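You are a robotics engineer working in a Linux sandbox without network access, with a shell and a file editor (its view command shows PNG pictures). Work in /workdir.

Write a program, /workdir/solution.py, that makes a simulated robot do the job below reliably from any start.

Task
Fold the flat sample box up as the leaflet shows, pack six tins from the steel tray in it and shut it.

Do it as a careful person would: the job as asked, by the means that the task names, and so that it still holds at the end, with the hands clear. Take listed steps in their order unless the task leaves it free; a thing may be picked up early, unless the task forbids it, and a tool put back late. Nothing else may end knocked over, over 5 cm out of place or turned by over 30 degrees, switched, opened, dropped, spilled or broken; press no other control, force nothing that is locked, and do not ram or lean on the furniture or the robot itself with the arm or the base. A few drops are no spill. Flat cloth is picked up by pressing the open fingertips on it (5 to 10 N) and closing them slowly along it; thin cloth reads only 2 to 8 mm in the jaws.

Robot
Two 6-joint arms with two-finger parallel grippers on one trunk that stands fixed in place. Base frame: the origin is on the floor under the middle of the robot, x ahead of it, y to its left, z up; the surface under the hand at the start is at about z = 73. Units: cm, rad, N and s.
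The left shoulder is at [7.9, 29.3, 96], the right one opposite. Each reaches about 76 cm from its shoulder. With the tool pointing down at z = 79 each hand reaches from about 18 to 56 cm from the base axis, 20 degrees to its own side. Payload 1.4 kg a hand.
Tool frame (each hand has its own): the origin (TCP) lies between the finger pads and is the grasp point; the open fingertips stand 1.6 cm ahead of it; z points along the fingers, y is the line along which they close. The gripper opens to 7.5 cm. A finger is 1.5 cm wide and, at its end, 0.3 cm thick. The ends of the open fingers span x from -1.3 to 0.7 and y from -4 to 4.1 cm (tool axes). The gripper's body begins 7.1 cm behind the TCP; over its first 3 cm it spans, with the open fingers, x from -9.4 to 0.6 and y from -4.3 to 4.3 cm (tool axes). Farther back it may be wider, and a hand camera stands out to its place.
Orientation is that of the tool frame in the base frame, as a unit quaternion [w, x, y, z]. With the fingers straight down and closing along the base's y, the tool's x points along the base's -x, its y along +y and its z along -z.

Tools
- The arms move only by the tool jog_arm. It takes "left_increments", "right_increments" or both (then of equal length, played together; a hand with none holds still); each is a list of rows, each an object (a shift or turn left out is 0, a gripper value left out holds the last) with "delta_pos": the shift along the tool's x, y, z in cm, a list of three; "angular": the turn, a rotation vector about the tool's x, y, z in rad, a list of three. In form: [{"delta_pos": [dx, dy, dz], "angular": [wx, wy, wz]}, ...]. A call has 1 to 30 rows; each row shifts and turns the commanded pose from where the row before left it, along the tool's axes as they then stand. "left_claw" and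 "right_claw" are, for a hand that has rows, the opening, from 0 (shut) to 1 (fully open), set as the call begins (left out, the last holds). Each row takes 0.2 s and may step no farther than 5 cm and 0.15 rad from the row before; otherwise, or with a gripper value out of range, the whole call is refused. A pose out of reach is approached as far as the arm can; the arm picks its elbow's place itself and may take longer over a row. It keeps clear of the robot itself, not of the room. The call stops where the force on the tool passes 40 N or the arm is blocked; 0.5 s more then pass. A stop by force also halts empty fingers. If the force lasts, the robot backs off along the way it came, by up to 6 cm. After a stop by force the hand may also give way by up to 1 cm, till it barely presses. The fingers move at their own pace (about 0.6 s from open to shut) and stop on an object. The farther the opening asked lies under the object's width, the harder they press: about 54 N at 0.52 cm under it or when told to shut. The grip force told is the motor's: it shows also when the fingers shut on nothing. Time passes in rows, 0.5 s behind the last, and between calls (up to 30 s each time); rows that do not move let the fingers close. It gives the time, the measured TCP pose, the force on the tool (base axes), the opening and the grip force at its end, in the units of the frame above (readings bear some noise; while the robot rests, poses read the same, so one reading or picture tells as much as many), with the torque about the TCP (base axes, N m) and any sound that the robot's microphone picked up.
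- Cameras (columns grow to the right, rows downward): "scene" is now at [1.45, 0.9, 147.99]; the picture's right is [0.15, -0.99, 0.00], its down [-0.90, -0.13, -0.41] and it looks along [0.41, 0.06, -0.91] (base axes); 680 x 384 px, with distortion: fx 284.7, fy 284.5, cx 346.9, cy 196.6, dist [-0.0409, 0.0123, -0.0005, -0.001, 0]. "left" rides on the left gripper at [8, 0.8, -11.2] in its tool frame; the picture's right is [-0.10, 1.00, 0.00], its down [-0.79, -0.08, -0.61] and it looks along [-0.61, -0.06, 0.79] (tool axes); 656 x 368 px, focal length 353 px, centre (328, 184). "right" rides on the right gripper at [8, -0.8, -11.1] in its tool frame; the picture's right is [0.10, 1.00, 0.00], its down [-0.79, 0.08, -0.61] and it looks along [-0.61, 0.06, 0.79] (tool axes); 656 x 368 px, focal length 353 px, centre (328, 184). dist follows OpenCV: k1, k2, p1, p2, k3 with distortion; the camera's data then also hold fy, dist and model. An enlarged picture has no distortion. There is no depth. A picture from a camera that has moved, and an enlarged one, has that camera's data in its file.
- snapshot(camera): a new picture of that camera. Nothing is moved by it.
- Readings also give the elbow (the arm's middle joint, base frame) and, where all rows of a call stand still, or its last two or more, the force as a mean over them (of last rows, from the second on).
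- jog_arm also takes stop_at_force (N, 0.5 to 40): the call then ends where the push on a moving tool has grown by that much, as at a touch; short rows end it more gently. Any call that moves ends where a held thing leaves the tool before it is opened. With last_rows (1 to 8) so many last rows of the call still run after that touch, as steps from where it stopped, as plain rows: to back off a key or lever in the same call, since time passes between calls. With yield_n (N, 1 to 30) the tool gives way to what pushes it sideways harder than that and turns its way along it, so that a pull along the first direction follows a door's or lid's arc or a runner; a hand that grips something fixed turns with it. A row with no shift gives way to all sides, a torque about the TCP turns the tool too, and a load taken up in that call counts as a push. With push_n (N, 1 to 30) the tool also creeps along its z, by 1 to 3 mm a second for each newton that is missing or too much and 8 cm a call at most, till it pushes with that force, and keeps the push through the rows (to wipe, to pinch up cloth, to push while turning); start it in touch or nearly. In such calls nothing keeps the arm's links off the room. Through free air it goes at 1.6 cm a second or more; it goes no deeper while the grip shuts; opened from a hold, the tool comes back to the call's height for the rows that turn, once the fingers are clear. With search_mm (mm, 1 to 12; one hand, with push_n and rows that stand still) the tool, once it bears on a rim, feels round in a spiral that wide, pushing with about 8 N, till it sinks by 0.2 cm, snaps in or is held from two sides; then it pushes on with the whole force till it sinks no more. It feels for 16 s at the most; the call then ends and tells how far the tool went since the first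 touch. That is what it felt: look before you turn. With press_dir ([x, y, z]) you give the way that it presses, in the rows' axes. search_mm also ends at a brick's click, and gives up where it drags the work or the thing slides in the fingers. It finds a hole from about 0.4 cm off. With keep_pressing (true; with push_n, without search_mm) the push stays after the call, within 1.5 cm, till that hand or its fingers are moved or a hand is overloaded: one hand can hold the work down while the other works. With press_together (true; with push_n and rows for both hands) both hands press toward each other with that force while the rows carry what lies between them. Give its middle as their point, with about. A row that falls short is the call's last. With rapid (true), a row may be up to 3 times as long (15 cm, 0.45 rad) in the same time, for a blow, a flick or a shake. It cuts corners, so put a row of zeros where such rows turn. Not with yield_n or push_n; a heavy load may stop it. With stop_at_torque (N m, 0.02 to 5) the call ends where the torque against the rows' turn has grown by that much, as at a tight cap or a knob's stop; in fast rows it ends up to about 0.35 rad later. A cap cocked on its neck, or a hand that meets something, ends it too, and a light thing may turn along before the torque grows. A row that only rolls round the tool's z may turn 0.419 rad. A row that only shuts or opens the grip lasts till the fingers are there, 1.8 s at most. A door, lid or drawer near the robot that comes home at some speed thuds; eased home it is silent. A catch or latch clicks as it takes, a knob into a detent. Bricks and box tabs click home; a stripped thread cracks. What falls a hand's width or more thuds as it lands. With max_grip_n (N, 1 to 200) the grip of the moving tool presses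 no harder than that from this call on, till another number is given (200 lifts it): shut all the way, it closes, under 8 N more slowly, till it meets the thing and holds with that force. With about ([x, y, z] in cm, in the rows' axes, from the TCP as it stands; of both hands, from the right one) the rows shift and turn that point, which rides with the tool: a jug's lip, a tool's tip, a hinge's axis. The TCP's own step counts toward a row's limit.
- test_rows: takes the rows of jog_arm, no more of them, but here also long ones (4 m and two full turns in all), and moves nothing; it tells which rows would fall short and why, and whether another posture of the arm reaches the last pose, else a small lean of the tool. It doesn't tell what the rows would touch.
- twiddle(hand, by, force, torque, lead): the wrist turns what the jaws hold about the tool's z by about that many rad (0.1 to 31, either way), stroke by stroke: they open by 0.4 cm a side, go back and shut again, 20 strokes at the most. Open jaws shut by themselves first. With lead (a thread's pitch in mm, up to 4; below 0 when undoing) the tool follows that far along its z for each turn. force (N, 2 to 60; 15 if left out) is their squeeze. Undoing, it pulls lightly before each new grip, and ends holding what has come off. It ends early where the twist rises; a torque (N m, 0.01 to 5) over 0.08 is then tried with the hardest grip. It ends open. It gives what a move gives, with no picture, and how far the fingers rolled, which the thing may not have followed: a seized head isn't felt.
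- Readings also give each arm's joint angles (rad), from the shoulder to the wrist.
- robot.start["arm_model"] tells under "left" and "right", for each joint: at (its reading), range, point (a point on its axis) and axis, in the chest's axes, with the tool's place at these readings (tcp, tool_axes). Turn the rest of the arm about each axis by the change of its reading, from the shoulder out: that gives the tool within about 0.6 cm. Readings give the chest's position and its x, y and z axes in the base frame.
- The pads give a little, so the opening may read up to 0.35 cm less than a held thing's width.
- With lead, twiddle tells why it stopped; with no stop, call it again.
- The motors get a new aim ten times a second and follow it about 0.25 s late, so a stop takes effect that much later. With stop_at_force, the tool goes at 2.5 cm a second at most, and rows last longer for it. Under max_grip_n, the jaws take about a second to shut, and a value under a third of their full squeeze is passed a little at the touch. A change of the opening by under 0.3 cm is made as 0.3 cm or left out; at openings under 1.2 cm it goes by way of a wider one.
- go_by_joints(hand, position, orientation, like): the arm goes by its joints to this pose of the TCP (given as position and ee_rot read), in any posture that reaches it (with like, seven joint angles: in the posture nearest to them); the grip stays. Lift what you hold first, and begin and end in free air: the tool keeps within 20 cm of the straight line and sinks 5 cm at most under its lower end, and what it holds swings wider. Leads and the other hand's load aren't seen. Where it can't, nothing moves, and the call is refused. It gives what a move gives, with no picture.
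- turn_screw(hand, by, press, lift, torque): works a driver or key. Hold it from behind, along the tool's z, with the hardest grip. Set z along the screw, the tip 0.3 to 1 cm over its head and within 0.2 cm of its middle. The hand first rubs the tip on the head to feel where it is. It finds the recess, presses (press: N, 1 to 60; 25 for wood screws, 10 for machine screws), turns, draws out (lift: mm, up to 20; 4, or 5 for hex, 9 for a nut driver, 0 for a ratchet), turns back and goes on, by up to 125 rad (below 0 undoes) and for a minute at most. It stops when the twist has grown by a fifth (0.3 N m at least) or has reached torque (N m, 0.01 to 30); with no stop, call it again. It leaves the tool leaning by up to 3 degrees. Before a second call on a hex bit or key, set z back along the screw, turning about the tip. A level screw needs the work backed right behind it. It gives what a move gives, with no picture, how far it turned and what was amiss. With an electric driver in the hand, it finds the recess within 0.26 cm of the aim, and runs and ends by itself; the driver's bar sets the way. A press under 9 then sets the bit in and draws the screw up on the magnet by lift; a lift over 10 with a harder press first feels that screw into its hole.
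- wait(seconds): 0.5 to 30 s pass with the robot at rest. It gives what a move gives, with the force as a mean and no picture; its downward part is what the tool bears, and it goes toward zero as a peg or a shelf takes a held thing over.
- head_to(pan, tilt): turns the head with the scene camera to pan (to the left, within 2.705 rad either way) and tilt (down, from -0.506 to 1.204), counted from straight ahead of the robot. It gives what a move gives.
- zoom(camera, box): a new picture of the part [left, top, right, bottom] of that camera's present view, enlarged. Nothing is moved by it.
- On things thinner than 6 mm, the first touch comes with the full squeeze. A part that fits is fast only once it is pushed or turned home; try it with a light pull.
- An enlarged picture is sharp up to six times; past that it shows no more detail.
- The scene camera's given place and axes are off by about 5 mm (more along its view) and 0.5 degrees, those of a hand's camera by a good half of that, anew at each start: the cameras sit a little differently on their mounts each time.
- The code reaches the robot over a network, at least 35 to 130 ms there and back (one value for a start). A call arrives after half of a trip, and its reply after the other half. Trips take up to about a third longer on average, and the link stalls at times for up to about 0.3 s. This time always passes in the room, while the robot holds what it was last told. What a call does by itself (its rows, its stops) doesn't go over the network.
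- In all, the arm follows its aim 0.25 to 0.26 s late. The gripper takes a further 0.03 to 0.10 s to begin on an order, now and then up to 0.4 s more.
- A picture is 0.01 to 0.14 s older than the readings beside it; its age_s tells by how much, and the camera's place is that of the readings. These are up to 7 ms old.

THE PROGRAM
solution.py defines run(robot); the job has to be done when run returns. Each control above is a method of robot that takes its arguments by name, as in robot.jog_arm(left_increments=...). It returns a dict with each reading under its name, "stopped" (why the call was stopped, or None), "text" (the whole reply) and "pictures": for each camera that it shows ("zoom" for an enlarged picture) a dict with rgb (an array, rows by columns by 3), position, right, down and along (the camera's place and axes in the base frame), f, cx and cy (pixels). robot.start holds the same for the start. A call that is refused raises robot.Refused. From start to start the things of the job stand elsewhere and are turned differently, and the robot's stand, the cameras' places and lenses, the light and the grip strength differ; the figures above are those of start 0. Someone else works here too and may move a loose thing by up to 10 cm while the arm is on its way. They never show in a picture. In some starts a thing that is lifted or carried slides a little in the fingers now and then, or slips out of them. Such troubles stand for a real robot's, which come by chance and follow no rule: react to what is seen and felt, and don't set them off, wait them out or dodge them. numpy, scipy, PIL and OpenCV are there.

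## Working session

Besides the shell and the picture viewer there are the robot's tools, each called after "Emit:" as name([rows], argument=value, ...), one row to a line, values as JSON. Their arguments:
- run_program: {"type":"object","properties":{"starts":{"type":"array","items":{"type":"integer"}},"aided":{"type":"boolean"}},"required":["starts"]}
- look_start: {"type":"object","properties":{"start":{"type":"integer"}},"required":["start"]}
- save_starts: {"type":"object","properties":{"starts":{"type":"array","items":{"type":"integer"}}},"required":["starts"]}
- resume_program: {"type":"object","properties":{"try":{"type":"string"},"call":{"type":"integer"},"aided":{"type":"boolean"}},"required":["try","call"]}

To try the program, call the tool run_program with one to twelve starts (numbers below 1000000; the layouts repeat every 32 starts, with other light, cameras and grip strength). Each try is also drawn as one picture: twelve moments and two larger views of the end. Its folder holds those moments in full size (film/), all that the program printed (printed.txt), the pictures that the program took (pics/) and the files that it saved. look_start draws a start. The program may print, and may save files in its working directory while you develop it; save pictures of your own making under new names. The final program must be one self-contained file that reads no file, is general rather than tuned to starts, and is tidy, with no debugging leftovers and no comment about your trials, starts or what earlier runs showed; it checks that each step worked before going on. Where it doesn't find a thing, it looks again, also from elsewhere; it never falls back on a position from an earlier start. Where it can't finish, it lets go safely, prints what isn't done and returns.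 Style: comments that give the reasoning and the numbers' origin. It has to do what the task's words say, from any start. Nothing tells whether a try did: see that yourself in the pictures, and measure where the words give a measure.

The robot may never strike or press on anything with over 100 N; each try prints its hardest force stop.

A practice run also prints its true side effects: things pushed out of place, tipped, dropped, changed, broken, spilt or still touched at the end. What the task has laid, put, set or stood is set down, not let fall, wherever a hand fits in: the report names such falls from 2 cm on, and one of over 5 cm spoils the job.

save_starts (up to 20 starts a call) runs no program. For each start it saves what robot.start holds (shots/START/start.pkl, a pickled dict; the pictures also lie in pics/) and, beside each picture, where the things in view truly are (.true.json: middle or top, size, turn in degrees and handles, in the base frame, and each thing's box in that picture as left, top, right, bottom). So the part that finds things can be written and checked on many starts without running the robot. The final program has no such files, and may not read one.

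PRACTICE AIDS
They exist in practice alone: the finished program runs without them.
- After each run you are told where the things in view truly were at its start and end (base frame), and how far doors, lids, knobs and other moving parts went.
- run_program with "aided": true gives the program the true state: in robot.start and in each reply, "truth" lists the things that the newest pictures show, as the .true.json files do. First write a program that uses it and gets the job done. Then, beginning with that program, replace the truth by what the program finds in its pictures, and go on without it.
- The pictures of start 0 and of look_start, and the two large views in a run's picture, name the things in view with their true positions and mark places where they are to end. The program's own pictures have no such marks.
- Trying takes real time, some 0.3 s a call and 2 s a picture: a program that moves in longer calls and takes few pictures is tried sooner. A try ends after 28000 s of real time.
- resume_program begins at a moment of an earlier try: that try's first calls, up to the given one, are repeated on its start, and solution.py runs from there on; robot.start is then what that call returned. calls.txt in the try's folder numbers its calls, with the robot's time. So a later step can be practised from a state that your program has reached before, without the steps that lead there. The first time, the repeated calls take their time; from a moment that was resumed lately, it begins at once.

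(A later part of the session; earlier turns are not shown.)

```bash
cd /workdir && cat dev/src/c_view.py dev/src/d_arm.py dev/src/e_world.py
```

```text
# ---------------------------------------------------------------- pictures
class View:
    """One picture, with its camera's pose (camera to base) and lens."""

    def __init__(self, camera, picture):
        self.camera = camera
        self.rgb = np.asarray(picture["rgb"], np.float32)
        r = np.column_stack([picture["right"], picture["down"], picture["along"]])
        self.pose = frame(Rotation.from_matrix(r).as_matrix(), picture["position"])
        self.focal = np.array([picture["f"], picture.get("fy", picture["f"])])
        self.centre = np.array([picture["cx"], picture["cy"]]) - 0.5  # as array indices
        self.dist = np.array(picture.get("dist", np.zeros(5)), float)
        self.size = np.array(self.rgb.shape[1::-1])
        smooth = cv2.GaussianBlur(self.rgb, (0, 0), 0.7)
        # Green minus red is linear in a mixed pixel, so it places an edge truly;
        # divided by the brightness it tells card (0.2) from wood (-0.07) and greys (0).
        self.excess = smooth[..., 1] - smooth[..., 0]
        self.level = smooth[..., 1] + smooth[..., 0] + 10
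        self.hidden = np.zeros(self.excess.shape, np.uint8)

    def project(self, points, pose=None):
        local = apply(inverse(self.pose if pose is None else pose), points)
        xy = np.clip(local[..., :2] / np.maximum(local[..., 2:], 1e-2), -3, 3)
        if self.dist.any():
            k1, k2, p1, p2, k3 = self.dist
            x, y = xy[..., 0], xy[..., 1]
            r2 = x * x + y * y
            gain = 1 + r2 * (k1 + r2 * (k2 + r2 * k3))
            xy = np.stack([x * gain + 2 * p1 * x * y + p2 * (r2 + 2 * x * x),
                           y * gain + p1 * (r2 + 2 * y * y) + 2 * p2 * x * y], -1)
        return xy * self.focal + self.centre

    def onto_plane(self, pixels, height):
        """Where the rays through these pixels meet a level plane."""
        xy = (np.asarray(pixels, float).reshape(-1, 2) - self.centre) / self.focal
        if self.dist.any():
            xy = cv2.undistortPoints(xy[:, None], np.eye(3), self.dist)[:, 0]
        rays = np.column_stack([xy, np.ones(len(xy))]) @ self.pose[:3, :3].T
        eye = self.pose[:3, 3]
        return eye + rays * ((height - eye[2]) / np.minimum(rays[:, 2:], -1e-3))

    @staticmethod
    def sample(image, pixels):
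        at = np.asarray(pixels, np.float32)
        flat = at.reshape(-1, at.shape[-2], 2)
        values = cv2.remap(image, flat[..., 0], flat[..., 1], cv2.INTER_LINEAR, borderMode=cv2.BORDER_REPLICATE)
        return values.reshape(at.shape[:-1] + image.shape[2:])

    def shows(self, pixels, margin=3):
        inside = np.all((pixels > margin) & (pixels < self.size - 1 - margin), -1)
        index = np.clip(pixels, 0, self.size - 1).astype(int)
        return inside & (self.hidden[index[..., 1], index[..., 0]] == 0)

    def hide(self, points, pose=None, grow=0):
        """Mark the picture of a convex body, given by its corners, as not telling anything."""
        local = apply(inverse(self.pose if pose is None else pose), points)
        if (local[:, 2] > 1).sum() >= 3:
            hull = cv2.convexHull(self.project(points[local[:, 2] > 1], pose).astype(np.int32))
            cv2.fillConvexPoly(self.hidden, hull, 1)
            if grow:
                cv2.polylines(self.hidden, [hull], True, 1, 2 * grow)


GREEN = 0.09  # between the card's 0.2 and the 0.04 that a colour cast gives to grey


def first_panel_hit(frames, eye, targets):
    """For rays from the eye through the targets: the nearest panel's share of the way (inf: none)."""
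    nearest = np.full(len(targets), np.inf)
    for name, panel in NET.items():
        back = inverse(frames[name])
        start, rays = apply(back, eye), (targets - eye) @ back[:3, :3].T
        face = CARD if start[2] > CARD / 2 else 0.0
        share = (face - start[2]) / np.where(np.abs(rays[:, 2]) < 1e-9, 1e-9, rays[:, 2])
        hit = (share > 0) & (panel.outside(start + share[:, None] * rays) < 0)
        nearest = np.where(hit, np.minimum(nearest, share), nearest)
    return nearest


def place_cuts(frames, index):
    stack = np.array(list(frames[name] for name in NET))[CUT_PANEL[index]]
    turn = stack[:, :3, :3]
    return [np.einsum("nij,nj->ni", turn, CUT_POINT[index]) + stack[:, :3, 3],
            np.einsum("nij,nj->ni", turn, CUT_OUT[index]), np.einsum("nij,nj->ni", turn, CUT_FACE[index])]


def visible_cuts(view, pose, frames):
    """The cut edges at which this view should show green turning into something else.

    Gives their indices, pixels and outward directions in the picture. The cut
    itself is brown, so an edge shows against other card too if the cut faces the eye.
    """
    index = np.arange(len(CUT_PANEL))
    points, out, face = place_cuts(frames, index)
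    eye = pose[:3, 3]
    sight = unit(eye - points)
    pixels = view.project(points, pose)
    keep = (np.sum(face * sight, 1) > 0.12) & view.shows(pixels)
    index, points, out, face, sight, pixels = (a[keep] for a in (index, points, out, face, sight, pixels))
    along = unit(view.project(points + 0.05 * np.cross(out, face), pose) - pixels + 1e-9)
    normal = np.column_stack([along[:, 1], -along[:, 0]])
    normal *= np.sign(np.sum(normal * (view.project(points + 0.05 * out, pose) - pixels), 1))[:, None]
    distance = np.linalg.norm(eye - points, axis=1)
    pixel_size = distance / view.focal[0]
    unblocked = first_panel_hit(frames, eye, points - 0.1 * out) > 1 - 0.25 / distance
    cut_shows = CARD * np.sum(out * sight, 1) > 1.6 * pixel_size
    beside = points + (normal @ pose[:3, :2].T) * np.maximum(3 * pixel_size, 0.12)[:, None]
    on_table = np.isinf(first_panel_hit(frames, eye, beside))
    keep = unblocked & (cut_shows | on_table)
    return index[keep], pixels[keep], normal[keep]


def edge_strength(view, pixels, normal, reach):
    """Along each normal, at every pixel within reach: how clearly green ends there (0 to 1)."""
    steps = np.arange(-reach - 3, reach + 4)
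    line = pixels[:, None] + steps[None, :, None] * normal[:, None]
    excess, level = view.sample(view.excess, line), view.sample(view.level, line)
    inner = (excess[:, :-6] + excess[:, 1:-5]) / (level[:, :-6] + level[:, 1:-5])
    fall = (excess[:, 2:-4] - excess[:, 4:-2]) / np.minimum(level[:, 1:-5], 400)
    outer = np.minimum(excess[:, 4:-2] / level[:, 4:-2], excess[:, 5:-1] / level[:, 5:-1])
    good = (inner > GREEN) & (outer < 0.7 * inner) & view.shows(line[:, 1:-5]) & view.shows(line[:, 5:-1])
    return np.where(good, np.maximum(fall, 0), 0.0)


def find_edges(view, pixels, normal, reach):
    """The nearest clear end of the green along each normal, each within its reach: pixels, or nan."""
    if not len(pixels):
        return np.zeros(0)
    widest = int(np.ceil(reach.max())) + 1
    strength = edge_strength(view, pixels, normal, widest)
    peak = (strength[:, 1:-1] >= strength[:, :-2]) & (strength[:, 1:-1] >= strength[:, 2:]) & (strength[:, 1:-1] > 0.035)
    offsets = np.arange(-widest + 1, widest)
    share = np.abs(offsets) / reach[:, None]
    merit = np.where(peak & (share <= 1), np.minimum(strength[:, 1:-1], 0.1) * np.exp(-2 * share ** 2), 0)
    best = merit.argmax(1)
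    rows = np.arange(len(best))
    a, b, c = strength[rows, best], strength[rows, best + 1], strength[rows, best + 2]
    fine = np.where((a > 0) & (c > 0), 0.5 * (a - c) / np.minimum(a - 2 * b + c, -1e-6), 0)
    return np.where(merit.max(1) > 0, offsets[best] + fine, np.nan)



# ---------------------------------------------------------------- the arms
# Link sizes (cm) and joint ranges (rad) are those of robot.start["arm_model"].
# The left arm is the mirror image of the right one.
SIGN = {"left": -1, "right": 1}
SHOULDER_OUT, SHOULDER_Z, UPPER_ARM, FOREARM, FOREARM_BEND, WRIST_LINK = 2.0, 96.0, 26.4, 25.22, 0.2403, 7.39
WRIST_TO_TCP = np.array([4.41, 0.0, 16.63])
JOINT_LOW = np.array([-2.583, -1.536, 0.035, -1.536, 0.035, -2.059])
JOINT_HIGH = np.array([3.019, 2.059, 3.054, 1.536, 3.107, 2.059])


def arm_base(hand):
    return np.array([6.0, -30.0 * SIGN[hand], 0.0])


def arm_chain(hand, q):
    """The tool's pose for six joint angles, and each joint's point and axis."""
    s = SIGN[hand]
    plane = rot(Z * s * q[0])
    out, across = plane[:, 0], plane[:, 1]
    points = [arm_base(hand), arm_base(hand) + SHOULDER_OUT * out + SHOULDER_Z * Z]
    for length, slope in ((UPPER_ARM, q[1]), (FOREARM, q[1] + q[2] - FOREARM_BEND), (WRIST_LINK, sum(q[1:4]))):
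        points.append(points[-1] + length * (np.sin(slope) * out + np.cos(slope) * Z))
    wrist = plane @ rot(Y * sum(q[1:4])) @ rot(X * s * (q[4] - np.pi / 2))
    r = wrist @ rot(Z * s * q[5])
    joint_axes = [s * Z, across, across, across, s * wrist[:, 0], s * wrist[:, 2]]
    return frame(r, points[-1] + r @ WRIST_TO_TCP), np.array(points + points[-1:]), np.array(joint_axes)


def arm_angles(hand, poses):
    """Elbow-up joint angles for tool poses (any number), and the room left to the nearest joint limit."""
    s = SIGN[hand]
    r = poses[..., :3, :3]
    wrist = poses[..., :3, 3] - r @ WRIST_TO_TCP - arm_base(hand)
    bearing = np.arctan2(wrist[..., 1], wrist[..., 0])
    c, n = np.cos(bearing)[..., None], np.sin(bearing)[..., None]
    out, across = c * r[..., 0, :] + n * r[..., 1, :], c * r[..., 1, :] - n * r[..., 0, :]
    pitch = np.arctan2(out[..., 2], r[..., 2, 2]) % (2 * np.pi)
    far = np.hypot(wrist[..., 0], wrist[..., 1]) - SHOULDER_OUT - WRIST_LINK * np.sin(pitch)
    up = wrist[..., 2] - SHOULDER_Z - WRIST_LINK * np.cos(pitch)
    cosine = (far ** 2 + up ** 2 - UPPER_ARM ** 2 - FOREARM ** 2) / (2 * UPPER_ARM * FOREARM)
    bend = np.arccos(np.clip(cosine, -1, 1))
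    lean = np.arctan2(far, up) - np.arctan2(FOREARM * np.sin(bend), UPPER_ARM + FOREARM * np.cos(bend))
    q = np.stack([s * bearing, lean, bend + FOREARM_BEND, pitch - lean - bend - FOREARM_BEND,
                  np.pi / 2 - s * np.arcsin(np.clip(across[..., 2], -1, 1)),
                  s * np.arctan2(across[..., 0], across[..., 1])], -1)
    room = np.minimum(q - JOINT_LOW, JOINT_HIGH - q).min(-1)
    return q, np.minimum(room, np.where(cosine < 1, 0.5 * bend - 0.1, -0.1 - 3 * (cosine - 1)))


# The hand in its tool frame, from the robot's description and its outline in the
# hand cameras. A finger's cross sections: z, x from, x to, thickness.
FINGER = ((1.6, -0.6, 0.7, 0.28), (-1.4, -4.1, 0.7, 0.8), (-6.2, -9.4, 0.7, 2.5))
TIP, OPEN = 1.6, 7.5  # the fingertips' lead over the TCP, and the widest opening


def box_corners(x, y, z):
    return np.array([[a, b, c] for a in x for b in y for c in z], float)


def finger_pieces(opening):
    """The corners of each finger's two convex halves."""
    pieces = []
    for side in (1, -1):
        rings = [box_corners((x0, x1), side * (opening / 2 + np.array([0, thick])), (z,)) for z, x0, x1, thick in FINGER]
        pieces += [np.vstack(rings[:2]), np.vstack(rings[1:])]
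    return pieces


def hand_pieces(opening):
    half = max(4.6, opening / 2 + 2.6)
    return finger_pieces(opening) + [box_corners((-9.4, 0.9), (-half, half), (-6.4, -10.1))]


WRIST_PIECES = [box_corners((-7.6, -1.2), (-3.2, 3.2), (-10, -20)),  # the gripper's motor
                box_corners((5.5, 10.8), (-3, 3), (-10, -14.8)),  # the camera
                box_corners((-2, 7), (-1.3, 1.3), (-12, -15))]  # its stalk


def link_piece(a, b, radius):
    return np.vstack([p + box_corners(*[(-radius, radius)] * 3) * 0.85 for p in (a, b)])


def arm_pieces(hand, q, opening):
    """Convex pieces that cover the whole arm, in the base frame."""
    tool, points, _ = arm_chain(hand, q)
    links = [link_piece(a, b, r) for a, b, r in zip(points[1:4], points[2:5], (6, 5, 4.5))]
    return [apply(tool, piece) for piece in hand_pieces(opening) + WRIST_PIECES] + links


def sag(hand, q):
    """How far the joints give under the arm's weight, beyond their mean (degrees).

    Hand-camera views of a known object give 0.25 and 0.6 degrees per N m at the
    elbow and the wrist; the masses (kg) need only be rough for that.
    """
    tool, points, joint_axes = arm_chain(hand, q)
    loads = ((1.0, (points[2] + points[3]) / 2), (0.4, points[4]), (0.8, apply(tool, [-3.5, 0, -10])))
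    torque = [sum(0.0981 * m * joint_axes[j] @ np.cross(at - points[j], -Z) for m, at in loads[j - 2:]) for j in (2, 3)]
    return np.array([0, 0, 0.25 * (torque[0] - 4.0), 0.6 * (torque[1] - 0.7), 0, 0])


# ---------------------------------------------------------------- what is where
TABLE_Z = 73.0
HANDS = ("left", "right")


def blocks(**sizes):
    ends = np.cumsum(list(sizes.values()))
    return {name: np.arange(end - size, end) for (name, size), end in zip(sizes.items(), ends)}


# The state, in cm and degrees. A joint truly stands at its reading plus a fixed
# offset plus a small play that changes as it moves; a mount is a camera's error.
SLOT = blocks(box=6, creases=len(CREASES), scene_mount=6, left_offset=6, left_play=6, left_mount=6,
              right_offset=6, right_play=6, right_mount=6)
SLOT.update({name: SLOT["creases"][[k]] for k, name in enumerate(CREASES)})
PLAY = np.array([0.12, 0.12, 0.15, 0.3, 0.3, 0.2])
# The hand cameras' places in their tool frames; the pictures' own are noisy.
LENS = {hand: frame(Rotation.from_matrix(np.array([[0.098 * s, -0.787, -0.609], [0.995, 0.078 * s, 0.059 * s],
                                                   [0, -0.612, 0.791]])).as_matrix(), [8.0, -0.79 * s, -11.2])
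        for hand, s in SIGN.items()}


def carried_by(crease):
    """For each panel: does it turn with this crease?"""
    def hangs(name):
        return name is not None and (name == crease or hangs(NET[name].parent))
    return np.array([hangs(name) for name in NET])


CARRIED = {name: carried_by(name) for name in CREASES}


def twists(pose_of, x, slots):
    """How a pose moves (shift at the origin, turn) per unit of each of these state values."""
    back, result = inverse(pose_of(x)), []
    for k in slots:
        nudged = x.copy()
        nudged[k] += 1e-4
        d = (pose_of(nudged) @ back) / 1e-4
        result.append([*d[:3, 3], d[2, 1], d[0, 2], d[1, 0]])
    return np.array(result).T


class World:
    """A Kalman filter over the box, its creases, and the errors of arms and cameras."""

    def __init__(self):
        spread = np.zeros(SLOT["right_mount"][-1] + 1)
        spread[SLOT["box"]] = 1
        spread[SLOT["creases"]] = 0.3
        spread[SLOT["scene_mount"]] = [0.5, 0.5, 0.8, 0.5, 0.5, 0.5]
        for hand in HANDS:
            spread[SLOT[hand + "_offset"]] = [1.0, 1.3, 1.5, 3.0, 2.0, 2.0]
            spread[SLOT[hand + "_play"]] = PLAY
            spread[SLOT[hand + "_mount"]] = [0.2, 0.2, 0.25, 0.3, 0.3, 0.3]
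        self.x, self.cov = np.zeros(len(spread)), np.diag(spread ** 2)
        self.joints, self.opening = {}, {}

    def assume(self, name, value, spread):
        """Forget what was known of a part of the state, and take this instead."""
        slots = SLOT[name]
        self.cov[slots, :] = self.cov[:, slots] = 0
        self.cov[slots, slots] = np.square(spread)
        self.x[slots] = value

    def doubt(self, name, spread):
        self.cov[SLOT[name], SLOT[name]] += np.square(spread)

    def spread(self, name):
        return np.sqrt(self.cov[SLOT[name], SLOT[name]])

    def put_box(self, pose, shift=0.5, turn=2.0, loose=False):
        """The box is about at this pose: flat on the table, or loose in height and tilt."""
        yaw = np.arctan2(pose[1, 0], pose[0, 0])
        tilt = deg(rotvec(rot(-Z * yaw) @ pose[:3, :3]))[:2] if loose else (0, 0)
        self.assume("box", [*pose[:2, 3], pose[2, 3] - TABLE_Z if loose else 0, *tilt, deg(yaw)],
                    [shift, shift, shift if loose else 0.03, *[turn if loose else 0.1] * 2, turn])

    def note_readings(self, reply):
        for hand in HANDS:
            q = np.delete(reply[hand + "_joint angles"], 2)
            # The play is new after about half a radian of travel.
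            keep = np.exp(-np.abs(q - self.joints.get(hand, q)) / 0.5)
            slots = SLOT[hand + "_play"]
            self.x[slots] *= keep
            self.cov[slots, :] *= keep[:, None]
            self.cov[:, slots] *= keep
            self.cov[slots, slots] += PLAY ** 2 * (1 - keep ** 2)
            self.joints[hand], self.opening[hand] = q, reply[hand + "_grip_width"]

    def box(self, x=None):
        b = (self.x if x is None else x)[SLOT["box"]]
        return frame(rot(Z * rad(b[5])) @ rot(rad([b[3], b[4], 0])), b[:3] + TABLE_Z * Z)

    def angles(self, x=None):
        return dict(zip(CREASES, (self.x if x is None else x)[SLOT["creases"]]))

    def frames(self, x=None):
        return panel_frames(self.angles(x), self.box(x))

    def joint_error(self, hand, q, x):
        return rad(x[SLOT[hand + "_offset"]] + x[SLOT[hand + "_play"]] + sag(hand, q))

    def true_joints(self, hand, x=None):
        return self.joints[hand] + self.joint_error(hand, self.joints[hand], self.x if x is None else x)

    def tool(self, hand, x=None):
        """Where the tool truly is."""
        return arm_chain(hand, self.true_joints(hand, x))[0]

    def reading_for(self, hand, pose):
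        """The pose to command for the tool to be truly at this one."""
        q = arm_angles(hand, pose)[0]
        return arm_chain(hand, q - self.joint_error(hand, q, self.x))[0] @ inverse(arm_chain(hand, q)[0]) @ pose

    def pose_for(self, hand, reading):
        q = arm_angles(hand, reading)[0]
        return arm_chain(hand, q + self.joint_error(hand, q, self.x))[0] @ inverse(arm_chain(hand, q)[0]) @ reading

    def camera(self, view, x=None):
        x = self.x if x is None else x
        mount = x[SLOT[view.camera + "_mount"]]
        if view.camera == "scene":
            return frame(rot(rad(mount[3:])) @ view.pose[:3, :3], view.pose[:3, 3] + mount[:3])
        return self.tool(view.camera, x) @ LENS[view.camera] @ frame(rot(rad(mount[3:])), mount[:3])

    def view(self, camera, picture):
        """A picture taken at the last readings, with the arms masked out."""
        view = View(camera, picture)
        pose = self.camera(view)
        for hand in HANDS:
            pieces = arm_pieces(hand, self.true_joints(hand), self.opening[hand])
            for piece in pieces[:5] if hand == camera else pieces:
                view.hide(piece, pose, grow=12 if hand == camera else 3)
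        return view

    def edge_slopes(self, view, x, index, normal):
        """Pixels of these edge points, and how they move along their normals with the state."""
        frames, pose = self.frames(x), self.camera(view, x)
        points = place_cuts(frames, index)[0]
        pixels = view.project(points, pose)
        pull = np.column_stack([np.sum((view.project(points + 0.01 * e, pose) - pixels) * normal, 1) / 0.01 for e in (X, Y, Z)])
        wrench = np.hstack([pull, np.cross(points, pull)])
        slope = np.zeros((len(index), len(x)))
        slope[:, SLOT["box"]] = wrench @ twists(self.box, x, SLOT["box"])
        for name in CREASES:
            axis = rad(frames[name][:3, :3] @ NET[name].axis)
            twist = np.r_[np.cross(apply(frames[name], NET[name].pivot), axis), axis]
            slope[:, SLOT[name][0]] = (wrench @ twist) * CARRIED[name][CUT_PANEL[index]]
        slots = np.concatenate([SLOT[key] for key in SLOT if key.startswith(view.camera + "_")])
        slope[:, slots] = -wrench @ twists(lambda at: self.camera(view, at), x, slots)
        return pixels, slope

    def fit(self, views, start=None, rounds=9):
        """Move the state till the model's cut edges lie on those seen (iterated Kalman update).

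        Each edge is looked for only as far off as the state's doubt allows, and
        counts the less the farther it lies from what the others say. Gives the
        new state, its covariance, and the edge points expected and found.
        """
        x = (self.x if start is None else start).copy()
        prior = np.linalg.inv(self.cov)
        cov = self.cov
        for turn in range(rounds):
            rows = []
            for view in views:
                index, _, normal = visible_cuts(view, self.camera(view, x), self.frames(x))
                pixels, slope = self.edge_slopes(view, x, index, normal)
                doubt = np.sqrt(np.einsum("ij,jk,ik->i", slope, cov, slope))
                reach = np.clip(2.5 * doubt + 2.5, 3, 45)
                rows.append((index, find_edges(view, pixels, normal, reach), slope, reach))
            index, offset, slope, reach = (np.concatenate(column) for column in zip(*rows))
            expected, ok = index, ~np.isnan(offset)
            index, offset, slope, reach = index[ok], offset[ok], slope[ok], reach[ok]
            step = np.zeros(len(x))
            for scale in (0.6, 0.4, 0.3, 0.25, 0.25):
                # Neighbouring points share their errors, hence a noise of over a pixel.
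                trust = 1 / (1 + ((slope @ step - offset) / (scale * reach)) ** 2) ** 2 / (0.6 * reach) ** 2
                weight = prior + slope.T @ (slope * trust[:, None])
                step = np.linalg.solve(weight, prior @ (self.x - x) + slope.T @ (trust * offset))
            x += step
            cov = np.linalg.inv(weight) + self.cov * 0.25 ** (turn + 1) * (turn < rounds - 3)
        return x, cov, expected, index[np.abs(slope @ step - offset) < 1.5]

    def update(self, views, start=None, share=0.6):
        """Take in what the views show, if enough of the expected edges are there."""
        x, cov, expected, found = self.fit(views, start)
        good = len(found) >= max(12, share * len(expected))
        if good:
            self.x, self.cov = x, (cov + cov.T) / 2
        self.expected, self.found = expected, found
        return good


def top_view(view, pose, height, corner, size, pitch):
    """The pixels of a level grid: rows along x, columns along y."""
    grid = np.mgrid[:size[0], :size[1]].transpose(1, 2, 0) * pitch + corner
    pixels = view.project(np.dstack([grid, np.full(size, height)]), pose)
    return pixels, view.shows(pixels)


def find_blank(view, pose):
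    """The flat blank's pose by its green shape, at any turn, and the share of it that shows."""
    pitch, corner, half = 0.5, np.array([-25.0, -100.0]), 70
    pixels, shown = top_view(view, pose, TABLE_Z + CARD, corner, (280, 400), pitch)
    green = view.sample(view.excess, pixels) / view.sample(view.level, pixels) > GREEN
    evidence = (np.where(green, 1, -1) * shown).astype(np.float32)
    grid = np.mgrid[-half:half + 1, -half:half + 1].transpose(1, 2, 0) * pitch
    outside = np.min([panel.outside(grid) for panel in NET.values()], 0)
    shape = np.where(outside < 0, 1, np.where(outside < 2, -1, 0)).astype(np.float32)
    best = (-np.inf,)
    for yaw in range(-180, 180, 4):
        turned = cv2.warpAffine(shape, cv2.getRotationMatrix2D((half, half), yaw, 1), shape.shape)
        score = cv2.matchTemplate(evidence, turned, cv2.TM_CCORR)
        cell = np.unravel_index(score.argmax(), score.shape)
        best = max(best, (score[cell] / np.abs(shape).sum(), yaw, cell))
    score, yaw, cell = best
    return frame(rot(Z * rad(yaw)), [*(corner + (np.array(cell) + half) * pitch), TABLE_Z]), score
```

```bash
cd /workdir && cat dev/src/e_zroom.py dev/src/f_rig.py
```

```text
# ---------------------------------------------------------------- keeping clear
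def finger_section(z):
    """A finger's slanted edge (x) and its thickness at this z."""
    zs, slanted, _, thick = np.array(FINGER[::-1]).T
    return np.interp(z, zs, slanted), np.interp(z, zs, thick)


def build_balls():
    """Balls that cover the hand: x, y, z, radius, room to keep, and which jaw carries them (or 0)."""
    balls = []
    for z in (1.45, 0.9, 0.3, -0.4, -1.2, -2.1, -3.1, -4.3, -5.6):
        slanted, thick = finger_section(z)
        radius = thick / 2
        for x in np.linspace(slanted + radius, 0.7 - radius, 2 + int((0.7 - slanted) / max(1.0, thick))):
            balls += [(x, side * radius, z, radius, 0.25 + 0.05 * (1.6 - z), side) for side in (1, -1)]
    balls += [(x, y, -8.3, 1.9, 0.8, 0) for x in (-7.6, -5.3, -3.1, -0.9) for y in (-3, 0, 3)]
    balls += [(-4.4, 0, -12.5, 3.4, 1.2, 0), (-4.4, 0, -16.6, 4.3, 1.5, 0), (8.1, 0, -12.4, 3.5, 1.2, 0),
              (1, 0, -13.5, 1.7, 1.2, 0), (4, 0, -13.5, 1.7, 1.2, 0)]
    return np.array(balls)


HAND_BALLS = build_balls()
LINK_RADII = np.array([6, 6, 6, 6.5, 5.5, 5, 5, 5, 5])
RADII = np.r_[HAND_BALLS[:, 3], LINK_RADII]
KEEP = np.r_[HAND_BALLS[:, 4], np.full(len(LINK_RADII), 1.5)]
ON_FINGER = np.r_[HAND_BALLS[:, 5] != 0, np.zeros(len(LINK_RADII), bool)]
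ON_HAND = np.arange(len(RADII)) < len(HAND_BALLS)
# The robot stops its arms well short of each other and of its body; test_rows tells by how much.
APART = RADII + np.r_[np.where(HAND_BALLS[:-5, 5] != 0, 1.25, 1.5), 1.25, 3.5, 1, 1, 1, np.full(len(LINK_RADII), 2.1)]
BULKY = (RADII > 0.7) | (np.r_[HAND_BALLS[:, 2], LINK_RADII * 0] > 1)
ROBOT_BODY = [Slab([(-20, -52), (16.5, -52), (16.5, 52), (-20, 52)], 82.5, 91),  # the plate that carries the arms
              Slab([(-8, -8), (8, -8), (8, 8), (-8, 8)], 0, 160)]  # the trunk and the head's mast


def arm_balls(hand, poses, q, opening):
    """The centres of the balls that cover hand and arm, for any number of poses."""
    local = HAND_BALLS[:, :3] + np.outer(HAND_BALLS[:, 5], Y) * opening / 2
    on_hand = np.einsum("...ij,nj->...ni", poses[..., :3, :3], local) + poses[..., None, :3, 3]
    out = np.stack([np.cos(q[..., 0]), SIGN[hand] * np.sin(q[..., 0]), 0 * q[..., 0]], -1)
    shoulder = arm_base(hand) + SHOULDER_OUT * out + SHOULDER_Z * Z
    lean, slope = q[..., 1:2], q[..., 1:2] + q[..., 2:3] - FOREARM_BEND
    elbow = shoulder + UPPER_ARM * (np.sin(lean) * out + np.cos(lean) * Z)
    wrist = elbow + FOREARM * (np.sin(slope) * out + np.cos(slope) * Z)
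    links = [shoulder + t * (elbow - shoulder) for t in (0.25, 0.5, 0.75, 1)] + [elbow + t * (wrist - elbow) for t in np.linspace(0.2, 1, 5)]
    return np.concatenate([on_hand, np.stack(links, -2)], -2)


class Stage:
    """One moment of a move: the jaws' opening, the panels' places, and what the fingers may touch."""

    def __init__(self, opening, frames, touched=()):
        self.opening, self.frames, self.touched = opening, frames, touched


class Room:
    """The table's front edge and the things that stand about."""

    def __init__(self, edge, things):
        self.edge, self.things = edge, things
        self.table = Slab([(edge, -150), (200, -150), (200, 150), (edge, 150)], 0, TABLE_Z)

    def has_room_for(self, frames, gap):
        """Would the box lie safely on the table like this, and clear of the other things?"""
        outline = place_cuts(frames, np.arange(0, len(CUT_PANEL), 4))[0]
        floor = apply(frames["floor"], [[0, 0, 0], [0, -6, 0]])  # the lid draws the weight 6 cm back
        return floor[0, 0] > self.edge + 6 + gap and floor[1, 0] > self.edge + 3 + gap and \
            all(slab.distance(outline).min() > gap for slab in self.things.values())

    def places(self, box):
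        """Poses for the box on the table, those nearest to this one first."""
        grid = np.mgrid[max(self.edge + 9, 33):54:3, -42:12:4, -120:61:15].reshape(3, -1).T
        turn = np.abs(grid[:, 2] - deg(np.arctan2(box[1, 0], box[0, 0])))
        effort = np.linalg.norm(grid[:, :2] - box[:2, 3], axis=1) + 0.2 * turn
        return [frame(rot(Z * rad(yaw)), [x, y, TABLE_Z]) for x, y, yaw in grid[np.argsort(effort)]]

    def spare(self, hand, poses, stages, other=None):
        """For each candidate's poses (one per stage): the least room to spare, in cm.

        A twentieth of a radian to a joint's limit counts as a centimetre. Other
        holds the centres of the other arm's balls, in one or more of its poses.
        """
        q, room = arm_angles(hand, poses)
        steady = np.abs(np.diff(q, axis=1)).max((1, 2), initial=0) < 2.5
        spare = np.where(steady, 20 * room.min(1) - 1, -9.0)
        for k, stage in enumerate(stages):
            live = np.flatnonzero(spare > 0)
            balls = arm_balls(hand, poses[live, k], q[live, k], stage.opening)
            gaps = np.where(ON_FINGER & ("table" in stage.touched), 9, self.table.distance(balls))
            for slab in self.things.values():
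                gaps = np.minimum(gaps, slab.distance(balls))
            for slab in ROBOT_BODY:
                gaps = np.minimum(gaps, np.where(ON_HAND, slab.distance(balls), 99))
            for name, panel in NET.items():
                gap = panel.distance(apply(inverse(stage.frames[name]), balls))
                gaps = np.minimum(gaps, np.where(ON_FINGER & (name in stage.touched), 9, gap))
            spare[live] = np.minimum(spare[live], (gaps - RADII - KEEP).min(1))
            if other is not None and len(live):
                theirs = other.reshape(-1, len(RADII), 3)[:, BULKY]
                apart = cdist(balls[:, BULKY].reshape(-1, 3), theirs.reshape(-1, 3)) - np.tile(APART[BULKY], len(theirs))
                spare[live] = np.minimum(spare[live], (apart.min(1).reshape(len(live), -1) - APART[BULKY]).min(1))
        return spare


def leanings(tilts, bearings=12, rolls=12):
    """Tool orientations: each tilt from straight down, toward every bearing, at every roll."""
    down = np.diag([-1.0, 1, -1])
    return np.array([rot(rad(tilt) * np.array([np.cos(b), np.sin(b), 0])) @ rot(Z * roll) @ down
                     for tilt in tilts for b in np.linspace(0, 2 * np.pi, bearings if tilt else 1, endpoint=False)
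                     for roll in np.linspace(0, 2 * np.pi, rolls, endpoint=False)])


def slant(turns):
    return np.arccos(-turns[..., 2, 2].clip(-1, 1))


def frames_of(turns, places):
    poses = np.zeros(np.broadcast_shapes(turns.shape[:-2], np.shape(places)[:-1]) + (4, 4))
    poses[..., :3, :3], poses[..., :3, 3], poses[..., 3, 3] = turns, places, 1
    return poses


def finger_edges(opening, sides=(1, -1)):
    """Points along the four long edges of the fingers, in the tool frame."""
    z = np.arange(1.6, -6.2, -0.25)
    slanted, thick = finger_section(z)
    return np.vstack([np.column_stack([x, side * (opening / 2 + y), z])
                      for side in sides for x in (slanted, 0 * z + 0.7) for y in (0 * z, thick)])


def touching(turns, place, name, point, face, opening=0.0, sides=(1, -1)):
    """Tool poses with the fingertips at a point of a panel, drawn back till they just touch it.

    Place is the panel's frame, and face is 1 for its upper face and -1 for its underside.
    """
    tip = np.array([0, np.mean(sides) * (opening / 2 + 0.14), TIP])
    edges = np.einsum("ij,cjk,nk->cni", place[:3, :3].T, turns, finger_edges(opening, sides) - tip) + [*point, 0]
    depth = np.where(NET[name].outside(edges) < 0, -face * edges[..., 2], 0).max(1)
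    local = np.array([*point, CARD * (face > 0)]) + np.outer(face * depth, Z)
    return frames_of(turns, apply(place, local) - turns @ tip), depth


# ---------------------------------------------------------------- moving and looking
class Trouble(Exception):
    """A step did not go as it should."""


def shifted(pose, by):
    return frame(pose[:3, :3], pose[:3, 3] + by)


def between(a, b, share):
    turn = rot(share * rotvec(a[:3, :3].T @ b[:3, :3]))
    return frame(a[:3, :3] @ turn, a[:3, 3] + share * (b[:3, 3] - a[:3, 3]))


def gap_between(a, b):
    """Distance and angle between two poses."""
    return np.linalg.norm(b[:3, 3] - a[:3, 3]), np.linalg.norm(rotvec(a[:3, :3].T @ b[:3, :3]))


def read_pose(reply, hand):
    return frame(Rotation.from_quat(np.roll(reply[hand + "_ee_rot"], -1)).as_matrix(), reply[hand + "_position"])


STIFFNESS = np.array([300.0, 380.0, 290.0, 13.0, 11.0, 12.0])  # N m per rad
GIVE = 0.01  # cm per N that pads and gears give, unseen by the readings
OTHER = {"left": "right", "right": "left"}
# Where the hands wait: high, and out of the head camera's way.
PARKED = {"left": frame(axes(-Z, [-1, -0.3, 0]), [30, 38, 99]), "right": frame(axes(-Z, -X), [32, -46, 99])}


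class Rig:
    """The robot's calls in terms of true poses, and the world model kept up with them."""

    def __init__(self, robot):
        self.robot, self.world = robot, World()
        self.last = robot.start
        self.world.note_readings(self.last)
        self.aim = {hand: read_pose(self.last, hand) for hand in HANDS}  # as commanded
        self.room = Room(0, {})
        self.held = {}  # the true poses of hands that hold the box

    def call(self, name, **arguments):
        reply = getattr(self.robot, name)(**arguments)
        if "left_position" in reply:
            self.last = reply
            self.world.note_readings(reply)
        return reply

    def command(self, hand, pose, push=None, at=None):
        """What to command for the tool to be at this pose while it pushes with a force at a point."""
        if push is None:
            return self.world.reading_for(hand, pose)
        reading = self.world.reading_for(hand, shifted(pose, GIVE * push))
        q = arm_angles(hand, reading)[0]
        unloaded, points, joint_axes = arm_chain(hand, q)
        at = apply(pose, TIP * Z) if at is None else at
        torque = np.sum(joint_axes * np.cross(at - points, push), 1) / 100
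        return arm_chain(hand, q + torque / STIFFNESS)[0] @ inverse(unloaded) @ reading

    def play(self, paths, speed, **options):
        """Run through commanded poses, both hands in step, at about speed cm/s."""
        paths = {hand: [self.aim[hand], *path] for hand, path in paths.items()}
        legs = max(map(len, paths.values())) - 1
        rows = {hand: [path[0]] for hand, path in paths.items()}
        for leg in range(legs):
            ends = {hand: (path[min(leg, len(path) - 1)], path[min(leg + 1, len(path) - 1)]) for hand, path in paths.items()}
            shift, turn = np.max([gap_between(*pair) for pair in ends.values()], 0)
            count = int(max(1, np.ceil(max(shift, 8 * turn) / (0.2 * speed)), np.ceil(max(shift / 4.5, turn / 0.14))))
            for hand, pair in ends.items():
                rows[hand] += [between(*pair, (k + 1) / count) for k in range(count)]
        total = max(map(len, rows.values())) - 1
        for first in range(0, total, 30):
            steps = {hand + "_increments": [{"delta_pos": d[:3, 3].tolist(), "angular": rotvec(d[:3, :3]).tolist()}
                                            for d in (inverse(a) @ b for a, b in zip(poses[first:first + 30], poses[first + 1:]))]
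                     for hand, poses in rows.items()}
            reply = self.call("jog_arm", **steps, **options)
            cut_short = reply["stopped"] or "out of reach" in reply["text"]
            for hand in rows:
                self.aim[hand] = read_pose(reply, hand) if cut_short else rows[hand][min(first + 30, total)]
            if cut_short:
                raise Trouble(reply["stopped"] or "a pose was out of reach")
        return reply

    def move(self, hand, poses, speed=10, opening=None, grip=None, push=None):
        options = {} if opening is None else {hand + "_claw": float(np.clip(opening / OPEN, 0, 1))}
        if grip is not None:
            options["max_grip_n"] = grip
        return self.play({hand: [self.command(hand, pose, push) for pose in np.reshape(poses, (-1, 4, 4))]}, speed, **options)

    def set_jaws(self, hand, opening, grip=None, rows=3):
        options = {hand + "_claw": float(np.clip(opening / OPEN, 0, 1)), **({} if grip is None else {"max_grip_n": grip})}
        return self.play({hand: [self.aim[hand]] * rows}, 10, **options)

    def force(self, hand):
        return np.array(self.last[hand + "_wrist_force"])

    def bear_down(self, hand, pose, at, force, split=None):
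        """Press on something level, by feel. Gives the pose at which the tool just bears.

        With split (a level direction and a distance), both open fingertips are
        to bear: the hand is rocked till the load lies that far from between them.
        """
        _, points, joint_axes = arm_chain(hand, arm_angles(hand, pose)[0])
        levers = np.cross(joint_axes, at - points)
        stiffness = np.linalg.inv(levers.T @ (levers / STIFFNESS[:, None]) / 100 + GIVE * np.eye(3))[2, 2]
        # The tips must stick before the joints are commanded to take a load, or they would stray.
        for sink in 3 / stiffness + np.arange(8) * max(0.2, 5 / stiffness):
            self.move(hand, shifted(pose, -sink * Z), speed=3)
            if self.force(hand)[2] > 6:
                break
        else:
            raise Trouble("nothing to press on")
        sink, rock = sink - (self.force(hand)[2] - 1) / stiffness, 0.0
        axis = np.cross(split[0], Z) if split else X
        for _ in range(7):
            seated = shifted(turn_about(at, rock * axis) @ pose, -sink * Z)
            self.play({hand: [self.command(hand, seated, -force * Z, at)]}, 4)
            felt = self.force(hand)[2] - 1
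            off = 100 * (self.last[hand + "_moment"] @ axis) / max(felt, 8) - split[1] if split else 0.0
            # Beyond the table's edge the second tip never bears; 2.4 degrees put it well below the card.
            turn = 0.0 if -1.5 < off < 0.8 else np.clip(rock + rad(np.clip(0.6 * off, -1.2, 1.2)), -0.07, 0.042) - rock
            if abs(felt - force) < 4 and abs(turn) < 0.003:
                break
            sink += np.clip((force - felt) / stiffness, -0.4, 0.4) - 0.25 * OPEN * min(turn, 0)
            rock += turn
        return seated

    def steer(self, targets, speed=7, push=None, **options):
        """A step to true poses under a load that changes slowly, as that of a yielding crease does.

        Each joint is commanded as far beyond its goal as it last trailed its command.
        """
        paths = {}
        for hand, pose in targets.items():
            trail = arm_angles(hand, self.aim[hand])[0] - arm_angles(hand, read_pose(self.last, hand))[0]
            reading = self.command(hand, pose, (push or {}).get(hand))
            q = arm_angles(hand, reading)[0]
            paths[hand] = [arm_chain(hand, q + trail)[0] @ inverse(arm_chain(hand, q)[0]) @ reading]
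        return self.play(paths, speed, **options)

    def here(self, hand):
        """The true pose at which the tool is meant to rest."""
        return self.world.pose_for(hand, self.aim[hand])

    def balls(self, hand):
        return arm_balls(hand, self.world.tool(hand), self.world.true_joints(hand), self.world.opening[hand])

    def route(self, hand, goal, opening):
        """A clear way through free air: straight in the joints, if need be from and to higher up."""
        start, other = self.here(hand), self.balls(OTHER[hand])
        stage = Stage(max(opening, self.world.opening[hand]), self.world.frames())

        def raised(pose, height):
            """Higher up, and drawn in toward the shoulder as far as the reach demands."""
            inward = unit((arm_base(hand) - pose[:3, 3]) * [1, 1, 0])
            options = (shifted(pose, height * (Z + share * inward)) for share in (0, 0.3, 0.7, -0.4))
            return next((p for p in options if arm_angles(hand, p)[1] > 0.06), pose)

        ways = [[]] + [[raised(start, a), raised(goal, b)] for a, b in ((0, 6), (6, 0), (6, 6), (12, 6), (6, 12), (12, 12), (20, 20))]
        ways += [[raised(start, a), PARKED[hand], raised(goal, a)] for a in (6, 14)]
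        # An end that is a little tight must not rule out every way.
        ends = self.room.spare(hand, np.array([[start], [goal]]), [stage], other)
        for way in ways:
            q = arm_angles(hand, np.array([start, *way, goal]))[0]
            steps = [a + t * (b - a) for a, b in zip(q, q[1:]) for t in np.linspace(0, 1, 2 + int(np.abs(b - a).max() / 0.07))[1:]]
            poses = np.array([arm_chain(hand, step)[0] for step in steps[:-1]] + [goal])
            if self.room.spare(hand, poses[:, None], [stage], other).min() >= min(0.3, ends.min() - 0.15):
                return poses
        return None

    def travel(self, hand, goal, opening=None):
        opening = self.world.opening[hand] if opening is None else opening
        poses = self.route(hand, goal, opening)
        if poses is None and gap_between(self.here(OTHER[hand]), PARKED[OTHER[hand]])[0] > 3 and OTHER[hand] not in self.held:
            self.travel(OTHER[hand], PARKED[OTHER[hand]])
            poses = self.route(hand, goal, opening)
        if poses is None:
            raise Trouble(f"no clear way for the {hand} hand")
        self.move(hand, [*poses[:-1][1::2], poses[-1]], speed=22, opening=opening)
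        # In free air the tool follows within 0.5 cm; more means that a stop has changed the robot's command.
        shift, turn = gap_between(self.aim[hand], read_pose(self.last, hand))
        if shift > 0.7 or turn > 0.03:
            self.aim[hand] = read_pose(self.last, hand)
            self.move(hand, goal)

    def snap(self, camera):
        return self.world.view(camera, self.call("snapshot", camera=camera)["pictures"][camera])
```

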